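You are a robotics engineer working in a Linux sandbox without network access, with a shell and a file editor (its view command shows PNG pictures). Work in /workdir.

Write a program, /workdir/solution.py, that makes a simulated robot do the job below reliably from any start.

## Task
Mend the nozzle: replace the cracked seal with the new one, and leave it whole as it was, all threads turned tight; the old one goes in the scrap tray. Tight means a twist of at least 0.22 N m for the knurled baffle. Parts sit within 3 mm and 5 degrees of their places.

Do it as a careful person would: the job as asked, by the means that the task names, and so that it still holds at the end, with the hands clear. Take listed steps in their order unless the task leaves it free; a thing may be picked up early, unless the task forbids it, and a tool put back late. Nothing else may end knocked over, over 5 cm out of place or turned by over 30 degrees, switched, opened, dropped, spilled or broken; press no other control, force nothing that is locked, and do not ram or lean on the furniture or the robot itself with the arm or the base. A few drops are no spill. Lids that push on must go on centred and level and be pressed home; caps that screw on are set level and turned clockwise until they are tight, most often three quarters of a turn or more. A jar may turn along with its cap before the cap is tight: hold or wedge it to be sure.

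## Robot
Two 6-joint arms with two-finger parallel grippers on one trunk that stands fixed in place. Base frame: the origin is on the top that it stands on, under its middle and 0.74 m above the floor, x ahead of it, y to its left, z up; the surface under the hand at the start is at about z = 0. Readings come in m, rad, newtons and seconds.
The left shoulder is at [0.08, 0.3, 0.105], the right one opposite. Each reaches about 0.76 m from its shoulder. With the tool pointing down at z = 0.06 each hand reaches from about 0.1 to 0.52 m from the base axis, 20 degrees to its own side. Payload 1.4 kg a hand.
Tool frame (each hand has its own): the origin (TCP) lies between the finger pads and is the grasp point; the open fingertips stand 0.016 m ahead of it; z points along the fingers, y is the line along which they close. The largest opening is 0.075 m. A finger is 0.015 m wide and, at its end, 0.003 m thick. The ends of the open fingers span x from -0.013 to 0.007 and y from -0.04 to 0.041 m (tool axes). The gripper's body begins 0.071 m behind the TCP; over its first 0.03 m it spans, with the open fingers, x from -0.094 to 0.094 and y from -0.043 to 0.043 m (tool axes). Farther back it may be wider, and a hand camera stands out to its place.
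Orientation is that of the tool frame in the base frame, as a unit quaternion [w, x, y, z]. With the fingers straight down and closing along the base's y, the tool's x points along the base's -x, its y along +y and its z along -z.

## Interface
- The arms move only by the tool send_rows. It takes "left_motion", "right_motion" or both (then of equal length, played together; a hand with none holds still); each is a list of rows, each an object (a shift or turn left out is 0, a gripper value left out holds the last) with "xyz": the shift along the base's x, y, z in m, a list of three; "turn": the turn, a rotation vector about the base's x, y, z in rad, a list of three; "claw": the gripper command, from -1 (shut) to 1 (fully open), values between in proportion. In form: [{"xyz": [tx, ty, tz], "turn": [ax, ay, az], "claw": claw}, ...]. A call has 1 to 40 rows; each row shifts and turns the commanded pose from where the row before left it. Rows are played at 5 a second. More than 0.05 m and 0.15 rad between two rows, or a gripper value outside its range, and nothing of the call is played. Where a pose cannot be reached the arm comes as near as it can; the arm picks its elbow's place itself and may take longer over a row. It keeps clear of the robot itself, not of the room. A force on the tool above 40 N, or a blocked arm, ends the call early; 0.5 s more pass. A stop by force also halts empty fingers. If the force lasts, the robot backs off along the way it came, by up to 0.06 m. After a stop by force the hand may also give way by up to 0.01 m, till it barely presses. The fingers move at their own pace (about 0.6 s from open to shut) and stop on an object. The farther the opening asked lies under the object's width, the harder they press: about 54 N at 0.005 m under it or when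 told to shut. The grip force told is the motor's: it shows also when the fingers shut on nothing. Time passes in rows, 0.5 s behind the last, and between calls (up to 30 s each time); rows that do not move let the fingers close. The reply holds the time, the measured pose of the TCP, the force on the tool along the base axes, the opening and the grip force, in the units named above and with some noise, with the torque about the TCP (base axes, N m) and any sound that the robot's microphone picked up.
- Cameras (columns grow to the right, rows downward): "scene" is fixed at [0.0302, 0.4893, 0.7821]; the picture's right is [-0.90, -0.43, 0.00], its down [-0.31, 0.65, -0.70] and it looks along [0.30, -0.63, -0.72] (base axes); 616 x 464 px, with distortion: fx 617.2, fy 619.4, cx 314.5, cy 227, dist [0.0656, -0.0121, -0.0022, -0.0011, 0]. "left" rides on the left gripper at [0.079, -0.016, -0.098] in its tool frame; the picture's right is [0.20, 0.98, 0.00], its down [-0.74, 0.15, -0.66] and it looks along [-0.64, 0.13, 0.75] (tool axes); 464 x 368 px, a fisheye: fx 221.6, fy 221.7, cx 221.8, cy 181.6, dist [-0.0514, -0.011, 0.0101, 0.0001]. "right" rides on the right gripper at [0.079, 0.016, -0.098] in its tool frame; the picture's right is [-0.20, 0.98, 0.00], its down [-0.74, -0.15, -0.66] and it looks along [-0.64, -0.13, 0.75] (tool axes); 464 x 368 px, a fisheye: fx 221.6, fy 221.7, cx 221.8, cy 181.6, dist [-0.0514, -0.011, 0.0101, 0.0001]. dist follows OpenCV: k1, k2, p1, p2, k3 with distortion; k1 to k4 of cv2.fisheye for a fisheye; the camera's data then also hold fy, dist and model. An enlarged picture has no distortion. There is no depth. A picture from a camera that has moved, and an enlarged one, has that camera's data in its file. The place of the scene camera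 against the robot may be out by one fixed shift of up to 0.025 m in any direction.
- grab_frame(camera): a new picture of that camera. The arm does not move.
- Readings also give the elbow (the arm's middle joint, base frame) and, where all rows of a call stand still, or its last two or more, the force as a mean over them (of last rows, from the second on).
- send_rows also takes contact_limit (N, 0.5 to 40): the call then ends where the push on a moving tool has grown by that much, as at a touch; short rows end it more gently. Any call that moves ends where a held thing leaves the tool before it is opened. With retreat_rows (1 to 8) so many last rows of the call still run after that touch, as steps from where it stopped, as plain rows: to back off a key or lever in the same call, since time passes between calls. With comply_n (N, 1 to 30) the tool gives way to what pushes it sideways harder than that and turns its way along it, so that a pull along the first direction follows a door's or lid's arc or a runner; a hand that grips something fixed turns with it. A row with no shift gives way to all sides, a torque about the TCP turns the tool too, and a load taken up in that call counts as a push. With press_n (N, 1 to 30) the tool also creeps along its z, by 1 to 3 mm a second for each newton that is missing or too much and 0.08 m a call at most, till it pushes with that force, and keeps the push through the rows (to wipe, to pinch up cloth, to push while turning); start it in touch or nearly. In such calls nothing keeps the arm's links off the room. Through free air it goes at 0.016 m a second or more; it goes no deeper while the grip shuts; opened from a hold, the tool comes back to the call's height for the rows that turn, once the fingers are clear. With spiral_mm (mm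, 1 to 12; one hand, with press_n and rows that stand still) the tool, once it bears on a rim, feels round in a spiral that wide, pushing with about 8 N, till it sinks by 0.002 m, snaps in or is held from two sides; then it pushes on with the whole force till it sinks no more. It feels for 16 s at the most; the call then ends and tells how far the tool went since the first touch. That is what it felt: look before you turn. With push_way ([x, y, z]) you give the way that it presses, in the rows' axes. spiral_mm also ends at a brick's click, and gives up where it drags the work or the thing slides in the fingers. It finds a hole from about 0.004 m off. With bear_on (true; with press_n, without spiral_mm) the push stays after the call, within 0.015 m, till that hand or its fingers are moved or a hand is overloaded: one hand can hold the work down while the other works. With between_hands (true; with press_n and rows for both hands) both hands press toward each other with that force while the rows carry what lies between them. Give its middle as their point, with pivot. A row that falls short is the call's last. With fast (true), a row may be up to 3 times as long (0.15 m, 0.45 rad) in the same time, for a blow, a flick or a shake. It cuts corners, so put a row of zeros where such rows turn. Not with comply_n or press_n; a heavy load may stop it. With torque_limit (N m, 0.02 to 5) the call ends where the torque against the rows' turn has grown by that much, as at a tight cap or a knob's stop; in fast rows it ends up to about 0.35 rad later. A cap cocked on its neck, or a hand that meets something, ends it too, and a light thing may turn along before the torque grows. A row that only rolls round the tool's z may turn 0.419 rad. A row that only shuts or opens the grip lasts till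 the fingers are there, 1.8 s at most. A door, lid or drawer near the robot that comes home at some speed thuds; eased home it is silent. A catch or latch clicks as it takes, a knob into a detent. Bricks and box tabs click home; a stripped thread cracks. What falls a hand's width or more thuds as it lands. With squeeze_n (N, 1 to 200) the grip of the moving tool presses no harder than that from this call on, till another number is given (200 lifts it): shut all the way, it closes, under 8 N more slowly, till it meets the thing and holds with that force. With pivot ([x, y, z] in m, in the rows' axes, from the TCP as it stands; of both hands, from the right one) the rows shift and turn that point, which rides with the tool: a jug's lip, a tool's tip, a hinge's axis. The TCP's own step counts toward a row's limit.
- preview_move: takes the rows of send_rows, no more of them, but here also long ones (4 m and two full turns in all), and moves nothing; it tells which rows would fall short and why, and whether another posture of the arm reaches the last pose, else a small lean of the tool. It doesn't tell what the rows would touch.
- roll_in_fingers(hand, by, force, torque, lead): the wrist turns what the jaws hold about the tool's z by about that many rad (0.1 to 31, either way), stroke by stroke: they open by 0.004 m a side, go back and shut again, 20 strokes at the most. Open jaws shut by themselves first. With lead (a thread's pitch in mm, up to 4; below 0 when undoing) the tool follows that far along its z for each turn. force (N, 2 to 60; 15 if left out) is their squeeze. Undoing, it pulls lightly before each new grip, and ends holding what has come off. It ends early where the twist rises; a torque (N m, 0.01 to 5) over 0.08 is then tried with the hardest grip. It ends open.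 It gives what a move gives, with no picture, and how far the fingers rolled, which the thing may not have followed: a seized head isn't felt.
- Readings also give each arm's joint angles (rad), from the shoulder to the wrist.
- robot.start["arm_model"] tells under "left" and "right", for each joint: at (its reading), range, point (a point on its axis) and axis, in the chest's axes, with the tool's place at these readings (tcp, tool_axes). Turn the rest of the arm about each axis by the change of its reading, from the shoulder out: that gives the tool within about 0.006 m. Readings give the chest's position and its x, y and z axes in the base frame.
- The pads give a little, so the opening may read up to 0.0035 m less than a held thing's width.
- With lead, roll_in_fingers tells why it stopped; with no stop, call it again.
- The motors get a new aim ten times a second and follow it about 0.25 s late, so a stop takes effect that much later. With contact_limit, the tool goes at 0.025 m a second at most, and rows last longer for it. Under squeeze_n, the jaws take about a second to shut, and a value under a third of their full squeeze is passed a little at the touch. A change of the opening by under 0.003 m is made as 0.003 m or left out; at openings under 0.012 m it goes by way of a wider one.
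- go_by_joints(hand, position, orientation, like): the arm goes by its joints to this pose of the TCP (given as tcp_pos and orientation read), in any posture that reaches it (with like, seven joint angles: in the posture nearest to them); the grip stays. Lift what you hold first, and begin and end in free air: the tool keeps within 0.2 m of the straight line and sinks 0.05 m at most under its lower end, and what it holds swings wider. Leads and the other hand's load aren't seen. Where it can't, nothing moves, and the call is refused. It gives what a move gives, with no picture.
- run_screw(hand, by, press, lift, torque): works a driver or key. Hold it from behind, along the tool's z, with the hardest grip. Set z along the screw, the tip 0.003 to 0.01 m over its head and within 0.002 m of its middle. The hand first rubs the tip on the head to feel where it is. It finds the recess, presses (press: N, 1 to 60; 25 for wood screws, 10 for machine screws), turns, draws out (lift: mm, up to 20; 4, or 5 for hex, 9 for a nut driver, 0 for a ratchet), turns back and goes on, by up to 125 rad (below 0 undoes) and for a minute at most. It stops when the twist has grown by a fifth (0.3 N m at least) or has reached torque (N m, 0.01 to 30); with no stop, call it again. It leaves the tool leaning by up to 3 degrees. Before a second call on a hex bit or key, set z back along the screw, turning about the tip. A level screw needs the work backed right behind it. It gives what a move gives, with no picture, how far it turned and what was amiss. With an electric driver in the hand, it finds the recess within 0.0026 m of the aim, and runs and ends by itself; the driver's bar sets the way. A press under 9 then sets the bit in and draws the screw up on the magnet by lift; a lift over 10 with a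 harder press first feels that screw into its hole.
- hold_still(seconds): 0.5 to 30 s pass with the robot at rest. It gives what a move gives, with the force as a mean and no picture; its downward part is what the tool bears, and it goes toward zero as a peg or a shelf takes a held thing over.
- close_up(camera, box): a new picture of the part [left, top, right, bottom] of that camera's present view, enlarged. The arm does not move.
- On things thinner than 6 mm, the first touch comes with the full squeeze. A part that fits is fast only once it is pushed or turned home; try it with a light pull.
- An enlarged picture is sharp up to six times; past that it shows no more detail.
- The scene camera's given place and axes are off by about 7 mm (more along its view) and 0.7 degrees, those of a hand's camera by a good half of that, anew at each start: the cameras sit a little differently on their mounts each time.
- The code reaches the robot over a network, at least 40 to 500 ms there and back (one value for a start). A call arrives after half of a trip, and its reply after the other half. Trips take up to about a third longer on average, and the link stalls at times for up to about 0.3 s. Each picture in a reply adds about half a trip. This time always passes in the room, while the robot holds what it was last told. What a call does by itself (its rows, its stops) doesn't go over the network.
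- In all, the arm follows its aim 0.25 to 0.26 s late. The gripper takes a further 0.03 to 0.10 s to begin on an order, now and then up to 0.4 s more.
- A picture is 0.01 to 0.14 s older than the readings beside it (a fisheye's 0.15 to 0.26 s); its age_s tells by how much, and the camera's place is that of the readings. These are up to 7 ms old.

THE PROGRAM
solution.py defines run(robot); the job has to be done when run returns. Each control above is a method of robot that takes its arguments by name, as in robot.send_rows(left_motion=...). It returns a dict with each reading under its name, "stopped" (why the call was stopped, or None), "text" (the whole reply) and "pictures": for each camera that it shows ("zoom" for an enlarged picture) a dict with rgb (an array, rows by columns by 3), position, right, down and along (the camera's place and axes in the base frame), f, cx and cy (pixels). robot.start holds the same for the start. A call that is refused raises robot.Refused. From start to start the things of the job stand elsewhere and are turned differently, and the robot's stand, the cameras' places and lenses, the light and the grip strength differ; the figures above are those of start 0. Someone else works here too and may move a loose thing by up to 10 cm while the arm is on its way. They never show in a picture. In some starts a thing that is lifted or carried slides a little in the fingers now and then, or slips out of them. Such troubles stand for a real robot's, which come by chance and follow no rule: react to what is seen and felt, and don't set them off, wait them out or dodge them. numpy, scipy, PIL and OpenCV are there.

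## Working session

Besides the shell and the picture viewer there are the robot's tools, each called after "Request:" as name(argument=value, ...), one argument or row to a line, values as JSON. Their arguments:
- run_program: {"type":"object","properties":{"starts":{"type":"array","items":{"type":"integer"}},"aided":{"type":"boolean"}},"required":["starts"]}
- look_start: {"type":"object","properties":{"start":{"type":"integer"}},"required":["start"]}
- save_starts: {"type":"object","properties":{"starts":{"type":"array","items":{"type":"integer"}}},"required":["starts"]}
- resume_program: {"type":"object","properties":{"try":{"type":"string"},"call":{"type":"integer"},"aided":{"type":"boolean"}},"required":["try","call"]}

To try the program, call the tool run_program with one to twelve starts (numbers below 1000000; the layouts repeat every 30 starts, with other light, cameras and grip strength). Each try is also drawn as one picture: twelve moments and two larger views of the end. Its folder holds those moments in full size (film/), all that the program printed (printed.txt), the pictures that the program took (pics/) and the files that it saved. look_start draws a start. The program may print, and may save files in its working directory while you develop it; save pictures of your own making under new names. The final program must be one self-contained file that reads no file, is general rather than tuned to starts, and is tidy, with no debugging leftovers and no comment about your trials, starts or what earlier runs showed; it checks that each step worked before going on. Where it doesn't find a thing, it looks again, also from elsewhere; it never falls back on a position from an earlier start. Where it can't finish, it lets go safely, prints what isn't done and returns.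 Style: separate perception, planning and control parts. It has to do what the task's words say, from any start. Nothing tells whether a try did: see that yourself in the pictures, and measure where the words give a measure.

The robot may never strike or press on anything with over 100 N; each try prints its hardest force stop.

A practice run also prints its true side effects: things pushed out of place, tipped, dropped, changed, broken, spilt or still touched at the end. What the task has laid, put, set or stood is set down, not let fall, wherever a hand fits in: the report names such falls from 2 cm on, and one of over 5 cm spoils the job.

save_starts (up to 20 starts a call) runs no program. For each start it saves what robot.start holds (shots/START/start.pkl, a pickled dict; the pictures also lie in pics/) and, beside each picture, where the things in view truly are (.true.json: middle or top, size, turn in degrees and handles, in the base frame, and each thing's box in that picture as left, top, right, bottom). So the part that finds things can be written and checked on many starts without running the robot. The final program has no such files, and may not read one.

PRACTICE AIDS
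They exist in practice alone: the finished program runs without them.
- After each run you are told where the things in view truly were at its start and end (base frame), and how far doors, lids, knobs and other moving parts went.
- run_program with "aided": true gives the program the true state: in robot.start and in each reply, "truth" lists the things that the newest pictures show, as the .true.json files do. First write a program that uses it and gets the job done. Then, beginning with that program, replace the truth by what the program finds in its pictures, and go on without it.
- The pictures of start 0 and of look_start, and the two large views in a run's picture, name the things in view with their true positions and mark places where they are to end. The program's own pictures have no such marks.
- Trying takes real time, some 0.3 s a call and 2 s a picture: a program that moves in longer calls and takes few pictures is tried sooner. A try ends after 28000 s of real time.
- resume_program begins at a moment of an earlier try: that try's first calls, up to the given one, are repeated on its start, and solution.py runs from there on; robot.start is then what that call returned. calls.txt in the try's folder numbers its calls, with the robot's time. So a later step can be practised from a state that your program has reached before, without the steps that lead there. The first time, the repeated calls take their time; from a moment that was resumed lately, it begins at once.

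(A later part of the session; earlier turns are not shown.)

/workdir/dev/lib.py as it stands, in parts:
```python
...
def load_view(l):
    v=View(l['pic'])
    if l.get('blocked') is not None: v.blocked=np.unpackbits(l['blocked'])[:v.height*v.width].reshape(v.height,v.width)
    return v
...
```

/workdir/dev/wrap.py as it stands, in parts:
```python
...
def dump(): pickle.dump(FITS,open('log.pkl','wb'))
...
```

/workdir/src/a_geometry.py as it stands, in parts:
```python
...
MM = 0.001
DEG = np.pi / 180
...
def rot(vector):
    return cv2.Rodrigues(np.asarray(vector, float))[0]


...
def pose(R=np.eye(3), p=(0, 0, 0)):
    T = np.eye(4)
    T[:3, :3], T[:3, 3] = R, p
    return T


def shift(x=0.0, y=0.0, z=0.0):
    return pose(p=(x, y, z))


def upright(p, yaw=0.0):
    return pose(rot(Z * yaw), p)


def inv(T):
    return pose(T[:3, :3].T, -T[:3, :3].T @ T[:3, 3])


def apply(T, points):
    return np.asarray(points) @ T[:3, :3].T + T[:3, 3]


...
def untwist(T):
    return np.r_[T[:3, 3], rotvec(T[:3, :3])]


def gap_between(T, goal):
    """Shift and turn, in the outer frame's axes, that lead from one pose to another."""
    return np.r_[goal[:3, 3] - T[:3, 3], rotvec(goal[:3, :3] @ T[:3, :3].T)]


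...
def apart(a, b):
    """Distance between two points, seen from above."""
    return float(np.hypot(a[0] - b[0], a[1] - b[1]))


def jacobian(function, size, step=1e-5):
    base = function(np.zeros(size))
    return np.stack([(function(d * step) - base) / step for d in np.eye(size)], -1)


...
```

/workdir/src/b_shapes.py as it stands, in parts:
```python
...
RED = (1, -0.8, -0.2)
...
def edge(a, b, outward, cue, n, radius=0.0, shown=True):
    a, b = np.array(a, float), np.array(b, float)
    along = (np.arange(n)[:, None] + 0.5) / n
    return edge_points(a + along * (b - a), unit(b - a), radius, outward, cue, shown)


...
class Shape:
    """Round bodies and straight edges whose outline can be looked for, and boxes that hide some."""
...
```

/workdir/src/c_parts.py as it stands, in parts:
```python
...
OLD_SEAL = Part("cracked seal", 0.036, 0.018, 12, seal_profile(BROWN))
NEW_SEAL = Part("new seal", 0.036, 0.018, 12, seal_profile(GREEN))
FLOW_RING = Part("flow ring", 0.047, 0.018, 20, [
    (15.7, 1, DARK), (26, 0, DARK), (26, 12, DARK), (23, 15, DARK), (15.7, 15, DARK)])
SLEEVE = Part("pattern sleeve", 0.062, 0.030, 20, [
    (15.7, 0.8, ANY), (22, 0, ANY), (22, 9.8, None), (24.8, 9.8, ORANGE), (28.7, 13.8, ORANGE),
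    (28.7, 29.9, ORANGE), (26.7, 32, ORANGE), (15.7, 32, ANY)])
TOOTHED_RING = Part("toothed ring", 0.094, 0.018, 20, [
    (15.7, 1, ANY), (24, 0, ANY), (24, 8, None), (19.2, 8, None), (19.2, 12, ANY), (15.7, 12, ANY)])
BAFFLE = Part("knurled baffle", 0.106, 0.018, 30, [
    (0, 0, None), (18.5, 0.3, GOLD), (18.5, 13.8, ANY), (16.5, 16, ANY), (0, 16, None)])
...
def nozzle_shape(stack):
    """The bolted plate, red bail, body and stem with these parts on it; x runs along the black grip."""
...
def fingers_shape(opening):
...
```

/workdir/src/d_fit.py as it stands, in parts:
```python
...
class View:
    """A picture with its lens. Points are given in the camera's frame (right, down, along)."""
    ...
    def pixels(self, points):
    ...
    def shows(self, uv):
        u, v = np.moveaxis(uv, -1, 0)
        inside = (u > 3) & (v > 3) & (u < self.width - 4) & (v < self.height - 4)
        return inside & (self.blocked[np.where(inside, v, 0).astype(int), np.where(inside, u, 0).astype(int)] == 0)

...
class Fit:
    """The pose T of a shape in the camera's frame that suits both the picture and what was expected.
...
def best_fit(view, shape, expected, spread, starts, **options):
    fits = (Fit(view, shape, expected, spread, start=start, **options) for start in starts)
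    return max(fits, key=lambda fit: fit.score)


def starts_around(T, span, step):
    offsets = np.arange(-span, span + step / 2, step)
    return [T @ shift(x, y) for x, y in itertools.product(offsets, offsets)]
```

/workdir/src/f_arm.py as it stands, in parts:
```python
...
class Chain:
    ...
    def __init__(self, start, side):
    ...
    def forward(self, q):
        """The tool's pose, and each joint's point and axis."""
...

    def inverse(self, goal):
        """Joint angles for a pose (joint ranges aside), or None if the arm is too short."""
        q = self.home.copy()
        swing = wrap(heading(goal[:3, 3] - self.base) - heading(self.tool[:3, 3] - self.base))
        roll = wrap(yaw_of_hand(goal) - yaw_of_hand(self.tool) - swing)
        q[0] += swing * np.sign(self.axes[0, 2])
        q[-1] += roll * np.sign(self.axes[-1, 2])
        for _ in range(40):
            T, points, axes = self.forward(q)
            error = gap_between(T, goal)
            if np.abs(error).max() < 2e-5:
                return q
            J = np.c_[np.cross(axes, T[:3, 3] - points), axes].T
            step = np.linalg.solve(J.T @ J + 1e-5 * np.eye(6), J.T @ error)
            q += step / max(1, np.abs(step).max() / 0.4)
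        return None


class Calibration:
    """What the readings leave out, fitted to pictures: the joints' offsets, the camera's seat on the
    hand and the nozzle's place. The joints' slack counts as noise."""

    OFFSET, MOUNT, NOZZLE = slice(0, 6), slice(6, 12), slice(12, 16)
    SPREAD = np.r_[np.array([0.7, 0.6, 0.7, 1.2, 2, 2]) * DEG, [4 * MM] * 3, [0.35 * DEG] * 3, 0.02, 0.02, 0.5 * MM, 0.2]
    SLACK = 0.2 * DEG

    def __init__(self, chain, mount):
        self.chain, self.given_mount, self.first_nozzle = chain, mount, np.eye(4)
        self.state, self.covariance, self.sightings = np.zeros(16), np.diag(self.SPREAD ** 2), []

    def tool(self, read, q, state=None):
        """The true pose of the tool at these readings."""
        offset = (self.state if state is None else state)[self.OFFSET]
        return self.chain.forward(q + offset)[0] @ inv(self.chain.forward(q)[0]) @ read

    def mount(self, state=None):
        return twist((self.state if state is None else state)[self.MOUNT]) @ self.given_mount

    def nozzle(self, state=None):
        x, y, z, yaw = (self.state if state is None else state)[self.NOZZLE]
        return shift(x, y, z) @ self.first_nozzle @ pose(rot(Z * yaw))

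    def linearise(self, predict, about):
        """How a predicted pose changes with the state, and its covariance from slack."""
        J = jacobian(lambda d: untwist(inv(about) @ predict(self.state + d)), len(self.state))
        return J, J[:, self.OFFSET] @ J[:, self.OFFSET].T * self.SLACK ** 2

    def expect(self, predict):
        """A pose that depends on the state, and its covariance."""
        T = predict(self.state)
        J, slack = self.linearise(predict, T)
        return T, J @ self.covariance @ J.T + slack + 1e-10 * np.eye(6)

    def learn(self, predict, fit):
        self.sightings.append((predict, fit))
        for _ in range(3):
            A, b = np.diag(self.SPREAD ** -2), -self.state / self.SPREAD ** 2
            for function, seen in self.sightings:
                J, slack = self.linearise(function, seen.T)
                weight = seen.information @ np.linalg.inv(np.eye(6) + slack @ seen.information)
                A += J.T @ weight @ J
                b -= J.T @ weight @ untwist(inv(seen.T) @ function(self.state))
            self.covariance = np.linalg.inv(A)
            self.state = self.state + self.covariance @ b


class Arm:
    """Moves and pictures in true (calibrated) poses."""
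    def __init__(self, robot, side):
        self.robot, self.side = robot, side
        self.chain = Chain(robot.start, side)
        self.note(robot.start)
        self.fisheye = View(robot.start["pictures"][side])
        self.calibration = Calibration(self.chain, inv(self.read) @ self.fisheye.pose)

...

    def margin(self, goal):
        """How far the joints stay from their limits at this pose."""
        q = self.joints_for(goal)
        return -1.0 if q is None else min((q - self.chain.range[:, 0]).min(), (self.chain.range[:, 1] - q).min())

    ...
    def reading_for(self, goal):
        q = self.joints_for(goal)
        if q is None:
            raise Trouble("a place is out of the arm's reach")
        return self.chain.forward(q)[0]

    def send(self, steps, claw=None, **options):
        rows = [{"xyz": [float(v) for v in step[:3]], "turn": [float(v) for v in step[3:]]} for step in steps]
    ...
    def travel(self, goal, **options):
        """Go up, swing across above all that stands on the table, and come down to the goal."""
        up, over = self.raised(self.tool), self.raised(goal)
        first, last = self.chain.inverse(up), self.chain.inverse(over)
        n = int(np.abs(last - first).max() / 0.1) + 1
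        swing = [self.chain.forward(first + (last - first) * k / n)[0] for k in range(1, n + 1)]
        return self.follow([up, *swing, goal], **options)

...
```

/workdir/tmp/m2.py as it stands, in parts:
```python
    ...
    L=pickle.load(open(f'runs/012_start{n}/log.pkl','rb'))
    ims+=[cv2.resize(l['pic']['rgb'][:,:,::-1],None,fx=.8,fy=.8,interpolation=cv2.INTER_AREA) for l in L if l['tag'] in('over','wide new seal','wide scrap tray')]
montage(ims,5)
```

```bash
cd /workdir && python3 - <<'E'
s=open('src/f_arm.py').read()
s=s.replace('''    """What the readings leave out, fitted to pictures: the joints' offsets, the camera's seat on the
    hand and the nozzle's place. The joints' slack counts as noise."""
''','''    """What the readings leave out, fitted to pictures: the joints' offsets, the camera's seat on the
    hand and the nozzle's place. The TCP's first reading sets the origin; slack counts as noise."""
''')
s=s.replace("np.array([0.7, 0.6, 0.7, 1.2, 2, 2]) * DEG, [4 * MM] * 3, [0.35 * DEG] * 3, 0.02, 0.02, 0.5 * MM, 0.2]","np.array([0.4, 0.7, 0.6, 2.5, 1.5, 2]) * DEG, [5 * MM] * 3, [0.35 * DEG] * 3, 0.03, 0.03, 1 * MM, 0.2]")
s=s.replace('''    def __init__(self, chain, mount):
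        self.chain, self.given_mount, self.first_nozzle = chain, mount, np.eye(4)
''','''    def __init__(self, chain, first_q, mount):
        self.chain, self.first_q, self.given_mount, self.first_nozzle = chain, first_q, mount, np.eye(4)
''')
s=s.replace('''    def tool(self, read, q, state=None):
        """The true pose of the tool at these readings."""
        offset = (self.state if state is None else state)[self.OFFSET]
        return self.chain.forward(q + offset)[0] @ inv(self.chain.forward(q)[0]) @ read
''','''    def origin(self, offset):
        return shift(*(self.chain.tool_at(self.first_q) - self.chain.tool_at(self.first_q + offset))[:3, 3])

    def tool(self, read, q, state=None):
        """The true pose of the tool at these readings."""
        offset = (self.state if state is None else state)[self.OFFSET]
        return self.origin(offset) @ self.chain.tool_at(q + offset) @ inv(self.chain.tool_at(q)) @ read

    def joints_for(self, goal):
        """The joint readings at which the tool truly has this pose, or None."""
        offset = self.state[self.OFFSET]
        q = self.chain.inverse(inv(self.origin(offset)) @ goal)
        return None if q is None else q - offset
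''')
s=s.replace('''        J = jacobian(lambda d: untwist(inv(about) @ predict(self.state + d)), len(self.state))
        return J, J[:, self.OFFSET] @ J[:, self.OFFSET].T * self.SLACK ** 2
''','''        XXX
''') if False else s
open('src/f_arm.py','w').write(s)
E
cat > tmp/h1.py <<'E'
exec(open('/workdir/dev/lib.py').read())
def hsv(v):
    s=v.smooth; g=s.reshape(-1,3); g=g[(g.min(1)>20)&(g.min(1)>0.6*g.max(1))]; grey=np.median(g,0)
    return cv2.cvtColor(s/grey,cv2.COLOR_RGB2HSV),grey
for n in (0,2,10,14,15,17,18,21,24,28):
    L=pickle.load(open(f'runs/012_start{n}/log.pkl','rb')); l=[l for l in L if l['tag']=='over'][1]
    out=''
    for v in (View(l['pic']),View(L[-1]['start']['pictures']['scene'])):
        H,g=hsv(v); m=(H[...,1]>.5)&(H[...,2]>.3); h=(H[...,0][m]+20)%360-20
        for a,b in ((-20,10),(10,30),(30,60),(100,170)):
            k=(h>a)&(h<=b); out+=f" {np.percentile(h[k],[15,50,85]).round().astype(int) if k.any() else ''} s{np.median(H[...,1][m][k]):.2f}"
        out+=' |'
    print(n,out)
L=pickle.load(open('runs/011_start3/log.pkl','rb'))
for i in (48,49,8,28,38,18):
    H,g=hsv(View(L[i]['pic'])); m=(H[...,1]>.3); print(i,np.percentile(H[m],[15,50,85],axis=0).T.round(2).tolist() if m.sum()>100 else '',np.percentile(H[...,2],[5,15]))
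E
python3 tmp/h1.py 2>/dev/null
```

```text
0  [-3 -2  0] s0.61 [13 16 19] s0.69 [38 39 40] s0.65 [136 139 142] s0.56 | [-2 -1  0] s0.71 [13 16 19] s0.68 [37 38 40] s0.60 [138 139 142] s0.53 |
2  [-2 -1  0] s0.62 [13 16 18] s0.69 [37 40 41] s0.64 [135 138 140] s0.57 | [-1  0  0] s0.69 [16 18 19] s0.72 [38 40 47] s0.61 [135 139 140] s0.55 |
10  [-2 -2 -1] s0.60 [16 18 19] s0.73 [37 39 40] s0.64 [136 138 142] s0.57 | [-3 -2 -1] s0.64 [12 14 18] s0.68 [36 38 41] s0.60 [138 140 142] s0.54 |
14  [-3 -2 -1] s0.71 [13 17 19] s0.69 [35 37 40] s0.66 [141 142 143] s0.58 | [-2 -1  0] s0.71 [13 17 19] s0.68 [37 38 40] s0.60 [138 140 142] s0.56 |
15  [-2 -1  0] s0.71 [14 17 18] s0.71 [36 37 39] s0.67 [140 141 142] s0.58 | [-2 -1 -1] s0.68 [13 16 18] s0.70 [36 39 40] s0.61 [138 141 142] s0.58 |
17  [-2 -1  0] s0.69 [14 17 19] s0.69 [36 37 40] s0.67 [137 140 142] s0.55 | [-1  0  0] s0.78 [14 17 19] s0.69 [38 39 40] s0.64 [138 141 142] s0.56 |
18  [-2 -2 -1] s0.71 [13 17 18] s0.70 [35 37 40] s0.66 [141 142 143] s0.55 | [-2 -1 -1] s0.77 [12 14 18] s0.66 [36 37 40] s0.57 [139 142 144] s0.55 |
21  [-2 -1  0] s0.64 [14 17 19] s0.70 [38 41 42] s0.65 [137 140 141] s0.54 | [-2 -1  0] s0.63 [13 15 17] s0.68 [37 40 41] s0.64  snan |
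24  [-1  0  1] s0.73 [14 17 19] s0.74 [35 36 40] s0.68 [132 138 141] s0.56 | [-1  0  1] s0.61 [14 15 18] s0.70 [37 39 42] s0.61 [135 137 140] s0.53 |
28  [-3 -2 -1] s0.59 [13 16 19] s0.70 [37 40 41] s0.63 [138 139 139] s0.52 | [-2 -1  0] s0.75 [16 18 19] s0.72 [36 38 40] s0.62 [138 141 143] s0.59 |
48 [[27.3, 29.2, 139.93], [0.36, 0.39, 0.56], [0.46, 0.72, 1.07]] [0.366 0.475]
49 [[27.83, 29.25, 30.53], [0.37, 0.41, 0.44], [0.48, 0.84, 0.97]] [0.436 0.725]
8 [[37.61, 39.31, 40.5], [0.59, 0.7, 0.74], [0.46, 0.56, 0.94]] [0.371 0.432]
28 [[15.71, 17.9, 18.71], [0.75, 0.78, 0.81], [0.51, 1.02, 1.32]] [0.355 0.446]
38  [0.214 0.3  ]
18  [0.322 0.383]
```

```bash
cd /workdir && python3 - <<'E'
s=open('src/f_arm.py').read()
s=s.replace('''    def inverse(self, goal):''','''    def tool_at(self, q):
        return self.forward(q)[0]

    def inverse(self, goal):''')
s=s.replace('''    def linearise(self, predict, about):
        """How a predicted pose changes with the state, and its covariance from slack."""
        J = jacobian(lambda d: untwist(inv(about) @ predict(self.state + d)), len(self.state))
        return J, J[:, self.OFFSET] @ J[:, self.OFFSET].T * self.SLACK ** 2

    def expect(self, predict):
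        """A pose that depends on the state, and its covariance."""
        T = predict(self.state)
        J, slack = self.linearise(predict, T)
        return T, J @ self.covariance @ J.T + slack + 1e-10 * np.eye(6)

    def learn(self, predict, fit):
        self.sightings.append((predict, fit))
''','''    def fingers_seen(self, state, slack):
        return inv(self.mount(state))

    def nozzle_seen(self, read, q):
        """Where the nozzle lies in the camera's frame at these readings, by state and slack."""
        def predict(state, slack):
            loose = self.chain.tool_at(q + slack) @ inv(self.chain.tool_at(q))
            return inv(self.tool(loose @ read, q + slack, state) @ self.mount(state)) @ self.nozzle(state)
        return predict

    def linearise(self, predict, about):
        """How a predicted pose changes with the state, and its covariance from slack."""
        J = jacobian(lambda d: untwist(inv(about) @ predict(self.state + d[6:], d[:6])), 22)
        return J[:, 6:], J[:, :6] @ J[:, :6].T * self.SLACK ** 2

    def expect(self, predict):
        """A predicted pose and its covariance."""
        T = predict(self.state, 0)
        J, slack = self.linearise(predict, T)
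        return T, J @ self.covariance @ J.T + slack + 1e-10 * np.eye(6)

    def learn(self, predict, fit):
        self.sightings.append((predict, fit))
''')
s=s.replace("function(self.state))","function(self.state, 0))")
s=s.replace("Calibration(self.chain, inv(self.read)","Calibration(self.chain, self.q, inv(self.read)")
a=s.index("    def joints_for(self, goal):\n        q = self.chain.inverse(goal)"); b=s.index("    def margin")
s=s[:a]+s[b:]
s=s.replace("q = self.joints_for(goal)","q = self.calibration.joints_for(goal)").replace("return self.chain.forward(q)[0]\n\n    def send","return self.chain.tool_at(q)\n\n    def send")
s=s.replace("self.chain.forward(first + (last - first) * k / n)[0]","self.chain.tool_at(first + (last - first) * k / n)")
open('src/f_arm.py','w').write(s)
E
cat > src/e_search.py <<'E'
# ======================================================================================
# Perception, part 3: where on the table something might be
# ======================================================================================

CELL = 0.003
TABLE = np.stack(np.meshgrid(np.arange(-0.06, 0.72, CELL), np.arange(-0.66, 0.45, CELL), 0.0, indexing="ij"), -1)[:, :, 0]


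def balanced(view):
    """Hue, saturation and value, with the picture's greys made neutral."""
    colours = view.smooth[::3, ::3].reshape(-1, 3)
    greys = colours[(colours.min(1) > 15) & (colours.min(1) > 0.6 * colours.max(1))]
    grey = np.median(greys, 0) if len(greys) else np.full(3, view.level, np.float32)
    return np.moveaxis(cv2.cvtColor(view.smooth / grey, cv2.COLOR_RGB2HSV), -1, 0)


def tinted(hue, width, saturation):
    def likeness(view):
        h, s, v = balanced(view)
        return np.exp(-(((h - hue + 180) % 360 - 180) / width) ** 2) * np.clip(4 * s / saturation - 2, 0, 1) * (v > 0.15)
    return likeness


def black(view):
    _, s, v = balanced(view)
    return np.clip((0.65 - v) / 0.2, 0, 1) * (s < 0.35)


def rough(view):
    """High where there are edges, low on the bare table."""
    grey = np.log(cv2.GaussianBlur(view.smooth.max(-1), (0, 0), 0.8) + view.level / 4)
    slope = np.hypot(cv2.Sobel(grey, -1, 1, 0), cv2.Sobel(grey, -1, 0, 1)) / 8
    return np.clip((slope - 0.015) / 0.03, 0, 1)


def from_above(view, camera, picture, height):
    """A picture's values on the TABLE grid lifted to this height, and where they are known."""
    points = apply(inv(camera), TABLE + Z * height)
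    uv = view.pixels(points).astype(np.float32)
    seen = view.shows(uv) & (points[..., 2] > 0.55 * np.linalg.norm(points, axis=-1))
    return cv2.remap(picture.astype(np.float32), uv[..., 0], uv[..., 1], cv2.INTER_LINEAR) * seen, seen


def disc_mean(values, inner, outer):
    reach = int(outer / CELL) + 1
    distance = np.hypot(*np.mgrid[-reach:reach + 1, -reach:reach + 1]) * CELL
    kernel = ((distance >= inner) & (distance <= outer)).astype(np.float32)
    return cv2.filter2D(values, -1, kernel / kernel.sum())


def likely_places(view, camera, likeness, radius, height, weight=1.0, count=3):
    """Middles of patches of about this radius that have the looks of a thing, the likeliest first."""
    values, _ = from_above(view, camera, likeness(view), height)
    merit = disc_mean(values, 0, radius) - disc_mean(values, radius + 0.008, radius + 0.025)
    merit = np.where(merit > 0.12, merit, 0) * weight
    places = []
    while len(places) < count and merit.max() > 0:
        places.append(TABLE[np.unravel_index(merit.argmax(), merit.shape)])
        merit[np.linalg.norm(TABLE - places[-1], axis=-1) < 1.5 * radius] = 0
    return places


def bright_lines(sights, length, count=5):
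    """Poses (x across, to the brighter side) of the strongest straight steps in brightness on the table."""
    slopes = []
    for view, camera in sights:
        grey, seen = from_above(view, camera, np.log(view.smooth.mean(-1) + view.level / 4), 0.0)
        seen = cv2.erode(seen.astype(np.uint8), np.ones((7, 7), np.uint8))
        grey = cv2.GaussianBlur(grey, (0, 0), 1.0)
        slopes.append(np.stack(np.gradient(grey), -1) * seen[..., None])
    found, size = [], max(TABLE.shape)
    for yaw in np.arange(-90, 90, 1.5) * DEG:
        step = sum(np.clip(slope @ [np.cos(yaw), np.sin(yaw)], -0.05, 0.05) for slope in slopes)
        turn = rot(Z * yaw)[:2, :2]
        to_grid = np.c_[turn, np.array(TABLE.shape[:2]) / 2 - turn @ [size / 2, size / 2]]
        turned = cv2.warpAffine(step, to_grid[::-1], (size, size), flags=cv2.WARP_INVERSE_MAP | cv2.INTER_LINEAR)
        merit = cv2.blur(turned, (1, int(length / CELL)))
        _, best, _, at = cv2.minMaxLoc(merit)
        found.append((best, upright([*(TABLE[0, 0, :2] + to_grid @ [*at, 1] * CELL), 0], yaw)))
    lines = []
    for _, T in sorted(found, key=lambda pair: -pair[0]):
        if all(abs((inv(L) @ T)[0, 3]) > 0.02 or (inv(L) @ T)[0, 0] < np.cos(0.2) for L in lines):
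            lines.append(T)
    return lines[:count]


E
cat > tmp/k4.py <<'E'
exec(open('/workdir/dev/lib.py').read())
stack=[OLD_SEAL,FLOW_RING,SLEEVE,TOOTHED_RING,BAFFLE]; NS=nozzle_shape(stack); OUT={}
for n in (0,2,10,14,15,17,18,21,24,28):
    L=pickle.load(open(f'runs/012_start{n}/log.pkl','rb')); TR=L[-1]['truth']; st=L[-1]['start']
    class R: start=st
    a=Arm(R,'right'); c=a.calibration
    v=load_view(L[0]); T,S=c.expect(c.fingers_seen)
    f=best_fit(v,fingers_shape(L[0]['gap']),T,S,starts_around(T,.007,.007),reaches=(20,12,8,5,3,2,2)); c.learn(c.fingers_seen,f)
    t=TR['knurled baffle']; N=upright([*t['centre'][:2],0],t['yaw']*DEG); c.first_nozzle=N; sc=[]
    for k,l in enumerate([l for l in L if l['tag']=='noz']):
        fn=c.nozzle_seen(l['read'],l['q']); T,S=c.expect(fn); v=load_view(l)
        f=best_fit(v,NS,T,S,starts_around(T,.008,.008) if k==0 else [T],reaches=(14,10,6,4,3,2,2)); c.learn(fn,f); sc.append(f.score)
    res=[untwist(inv(fn(c.state,0))@f.T) for fn,f in c.sightings[1:]]
    for l in L[:-1]: l['cam0']=l['cam']; l['cam']=c.tool(l['read'],l['q'])@c.mount(); l['mount']=c.mount()
    l=[l for l in L if l['tag']=='new seal'][0]; cam=l['cam']; P=shift(*TR['new seal']['centre'][:2]); T=inv(cam)@P
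    f=best_fit(load_view(l),NEW_SEAL.shape,T,[.01,.01,.01,.03,.03,1e-3],starts_around(T,.006,.006),reaches=(14,10,6,4,3,2,2))
    k=np.array([1e3]*3+[57.3]*3)
    print(n,np.round(sc,2),'dq',(c.state[:6]/DEG).round(1),'noz',(c.state[12:]*[1e3,1e3,1e3,57]).round(1),'seal',round(f.score,2),(gap_between(P,cam@f.T)*k).round(1)[:5],'res',(np.sqrt(np.mean(np.square(res),0))*k).round(1))
    OUT[n]=L
pickle.dump(OUT,open('tmp/survey.pkl','wb'))
E
time python3 tmp/k4.py
cat > tmp/l1.py <<'E'
exec(open('/workdir/dev/lib.py').read())
OUT=pickle.load(open('tmp/survey.pkl','rb'))
for n,L in OUT.items():
    t=L[-1]['truth']['leaflet']; C=upright([*t['centre'][:2],0],(t['yaw']+90)*DEG); t0=time.time()
    ls=bright_lines([(load_view(l),l['cam']) for l in L if l['tag']=='over'],.42,3)
    print(n,[(untwist(inv(C)@T)[[0,1,5]]*[1e3,1e3,57.3]).round(0).tolist() for T in ls],round(time.time()-t0,1))
E
python3 tmp/l1.py
```

```text
0 [0.28 0.23 0.33 0.3  0.3 ] dq [-0.   1.   0.8  3.6 -0.4 -0.7] noz [-1.  -8.2 -0.8  0.5] seal 0.83 [-0.6  6.6  0.3  0.6  0.3] res [1.7 0.8 0.5 0.1 0.2 0.2]
2 [0.78 0.82 0.79 0.87 0.76] dq [ 0.   1.   0.  -1.4 -0.4  0.4] noz [-0.5  3.1  0.5  0.4] seal 0.8 [-0.6  5.5  2.4  0.6 -0.2] res [1.2 1.  0.6 0.2 0.2 0.2]
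10 [0.77 0.82 0.74 0.87 0.75] dq [ 0.   0.5  0.1 -0.6  1.3  2.5] noz [ 1.8  3.4 -0.1 -0.3] seal 0.83 [ 3.   6.8  0.8  0.7 -0. ] res [1.  0.4 0.2 0.1 0.1 0.2]
14 [0.82 0.84 0.75 0.83 0.84] dq [ 0.  -0.1 -0.1  0.6  0.9  0.1] noz [ 0.8  0.1 -0.7 -0.6] seal 0.86 [ 0.6 -1.  -2.1 -0.2 -0.1] res [0.4 1.3 0.5 0.2 0.1 0.2]
15 [0.82 0.85 0.8  0.83 0.87] dq [ 0.   0.2  0.2 -1.1  2.6  2.5] noz [ 1.4  2.5  0.2 -0.6] seal 0.87 [ 3.   4.5  1.   0.4 -0.1] res [0.5 0.6 0.3 0.1 0.1 0.2]
17 [0.79 0.8  0.72 0.8  0.79] dq [ 0.   1.5 -0.  -2.2 -0.7  0.5] noz [-0.7  4.  -0.3 -0.6] seal 0.83 [-6.6 10.5  2.6  1.1  0. ] res [1.3 1.6 1.2 0.3 0.1 0.5]
18 [0.79 0.82 0.78 0.88 0.81] dq [-0.  -0.1  0.3 -3.2 -0.5  0.3] noz [-1.   0.  -0.2  0.3] seal 0.84 [-1.9 -0.2  0.7  0.5  0.1] res [0.4 0.4 0.2 0.1 0.1 0.2]
21 [0.74 0.78 0.74 0.77 0.72] dq [ 0.  -0.   0.3  2.7  0.8 -0.7] noz [ 0.   2.9 -0.3 -0.3] seal 0.82 [-1.8  6.2  0.7  0.8  0.2] res [0.7 0.4 0.4 0.1 0.1 0.2]
24 [0.79 0.83 0.73 0.77 0.81] dq [-0.   0.1  0.4  1.2 -0.7  0.8] noz [-1.   0.2  0.1 -0. ] seal 0.86 [-0.3  2.6 -0.9  0.5 -0.4] res [0.6 0.8 0.4 0.1 0.1 0.2]
28 [0.78 0.83 0.78 0.86 0.79] dq [ 0.   0.8 -0.1 -2.9  1.3 -3. ] noz [ 2.1  3.5  0.1 -0.8] seal 0.82 [ 1.3  3.2  1.1  0.1 -0.1] res [0.9 1.2 0.6 0.2 0.1 0.2]
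0 [[-93.0, -89.0, 1.0], [-109.0, -236.0, 25.0], [110.0, -155.0, 103.0]] 0.4
2 [[-92.0, 8.0, 1.0], [30.0, 390.0, -36.0], [-112.0, -251.0, 16.0]] 0.4
10 [[-90.0, 0.0, -1.0], [-60.0, -202.0, 87.0], [-172.0, -160.0, 12.0]] 0.4
14 [[-89.0, -3.0, -1.0], [-169.0, -184.0, 31.0], [148.0, 350.0, -58.0]] 0.4
15 [[-88.0, -11.0, -2.0], [288.0, 240.0, -84.0], [-184.0, 14.0, -17.0]] 0.4
17 [[-81.0, 2.0, -2.0], [192.0, 267.0, -82.0], [-171.0, -134.0, 6.0]] 0.4
18 [[-92.0, 7.0, -1.0], [-255.0, -177.0, 7.0], [-254.0, -237.0, 19.0]] 0.3
21 [[-94.0, 9.0, -1.0], [-213.0, 686.0, -77.0], [72.0, 325.0, -55.0]] 0.3
24 [[-92.0, -3.0, -1.0], [-243.0, -117.0, -5.0], [193.0, 231.0, -88.0]] 0.3
28 [[-92.0, -11.0, -2.0], [124.0, 266.0, -77.0], [78.0, -344.0, 53.0]] 0.3
real	0m34.497s
user	0m34.467s
sys	0m1.054s
```

```bash
cd /workdir && cat > tmp/l2.py <<'E'
exec(open('/workdir/dev/lib.py').read())
OUT=pickle.load(open('tmp/survey.pkl','rb'))
stack=[OLD_SEAL,FLOW_RING,SLEEVE,TOOTHED_RING,BAFFLE]; NS=nozzle_shape(stack)
def tray_shape(D):
    a,b,h,w=D['a']*MM,D['b']*MM,D['h']*MM,0.0012; e=[]
    for s in (-1,1):
        e+=[edge((-a+.012,s*(b-w),h-w),(a-.012,s*(b-w),h-w),s*Y,RED,24,w),edge((s*(a-w),-b+.012,h-w),(s*(a-w),b-.012,h-w),s*X,RED,18,w)]
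    return Shape(edges=e)
for n,L in OUT.items():
    TR=L[-1]['truth']; t=TR['knurled baffle']; N=upright([*t['centre'][:2],0],t['yaw']*DEG); out=f'{n}'
    for l in [l for l in L if l['tag']=='over']:
        v=load_view(l); cam=l['cam0']; t0=time.time()
        ps=likely_places(v,cam,tinted(17,8,.7),.028,.083); out+=f' | {len(ps)}'
        for p in ps[:2]:
            T=inv(cam)@shift(*p)
            f=best_fit(v,NS,T,[.03]*3+[3*DEG]*2+[10],[T@pose(rot(Z*y)) for y in np.arange(0,360,15)*DEG],reaches=(5,4,3,2)) if 0 else max((Fit(v,NS,T@pose(rot(Z*y)),[.02]*3+[3*DEG]*2+[.2],reaches=(6,4,3,2)) for y in np.arange(0,360,15)*DEG),key=lambda f:f.score)
            out+=f" d{apart(p,N[:3,3])*1e3:.0f} s{f.score:.2f} {(gap_between(N,l['cam']@f.T)*np.r_[[1e3]*3,[57]*3]).round().astype(int)[[0,1,2,5]].tolist()}"
    print(out,round(time.time()-t0,1))
    for name,lk,r,h in (('new seal',tinted(140,20,.55),.022,.009),('scrap tray',tinted(-2,10,.65),.06,.015)):
        print('     ',name,[[round(apart(p,TR[name]['centre'])*1e3) for p in likely_places(load_view(l),l['cam'],lk,r,h)] for l in L if l['tag'] in('over','wide '+name)],end='')
    print()
E
time python3 tmp/l2.py
```

```text
0 | 0 | 1 d18 s0.36 [-22, -14, 14, -88] | 1 d32 s0.50 [7, 8, -2, 0] 2.1
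      new seal [[], [5], [8, 25], [4]]      scrap tray [[7], [9], [46, 282], [4]]
2 | 2 d443 s0.35 [437, 75, 12, -75] d399 s0.35 [418, 76, 0, 73] | 2 d438 s0.38 [441, 39, 6, -71] d15 s0.78 [2, 1, 1, 1] | 1 d8 s0.77 [1, 6, 2, 0] 1.8
      new seal [[], [4], [5], [5]]      scrap tray [[9], [13], [281, 69], [5]]
10 | 0 | 1 d12 s0.74 [5, 2, 0, 0] | 1 d10 s0.78 [3, 7, 1, 0] 1.9
      new seal [[], [8], [4], [6]]      scrap tray [[11], [10], [54, 278], [3]]
14 | 1 d8 s0.79 [3, -2, -4, -1] | 1 d6 s0.77 [3, 0, -2, 0] | 1 d12 s0.80 [3, 3, -2, -1] 1.7
      new seal [[6], [1, 32], [6], [2]]      scrap tray [[17, 76], [29, 63, 269], [35, 273], [4]]
15 | 1 d13 s0.38 [15, 3, -25, 0] | 2 d15 s0.77 [3, 1, 0, -1] d156 s0.29 [-21, 181, -32, -53] | 2 d18 s0.83 [3, 4, 0, -1] d164 s0.27 [-39, 178, -22, -102] 3.2
      new seal [[], [3], [8, 25], [4]]      scrap tray [[18, 74], [33, 59, 256], [30, 260], [4]]
17 | 1 d24 s0.30 [2, -10, 5, -2] | 1 d13 s0.74 [4, 4, 4, 0] | 1 d8 s0.74 [-1, 9, 4, -1] 1.8
      new seal [[], [12, 25], [15], [11]]      scrap tray [[6, 88], [36, 60, 269], [46, 273], [7]]
18 | 1 d27 s0.32 [-5, -17, 0, -68] | 1 d26 s0.77 [0, 0, -2, 0] | 1 d20 s0.79 [1, 3, -1, 0] 2.6
      new seal [[], [3], [1], [1]]      scrap tray [[24, 67], [28, 65, 269], [35, 260], [4]]
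21 | 1 d24 s0.31 [10, 2, -23, 2] | 2 d9 s0.70 [1, 4, -1, 0] d622 s0.34 [482, -394, 3, -132] | 1 d23 s0.69 [0, 7, -1, 0] 2.5
      new seal [[], [2], [7], [4]]      scrap tray [[6], [25], [270], [3]]
24 | 1 d18 s0.74 [0, -4, -2, 0] | 2 d1 s0.70 [2, 0, -1, 0] d169 s0.24 [-10, 200, -24, 14] | 2 d11 s0.73 [1, 2, 0, 0] d194 s0.24 [-7, 213, -38, -147] 3.2
      new seal [[], [3], [3, 32], [3]]      scrap tray [[17, 75], [32, 61, 267], [25, 279], [4]]
28 | 3 d537 s0.39 [397, -331, 26, -161] d577 s0.32 [469, -360, 25, -118] | 3 d556 s0.37 [440, -381, 19, -88] d597 s0.35 [446, -373, 40, 87] | 1 d29 s0.46 [3, 5, 2, -2] 1.6
      new seal [[], [], [], [4]]      scrap tray [[20], [29], [274], [5]]
real	1m11.889s
user	1m12.060s
sys	0m2.547s
```

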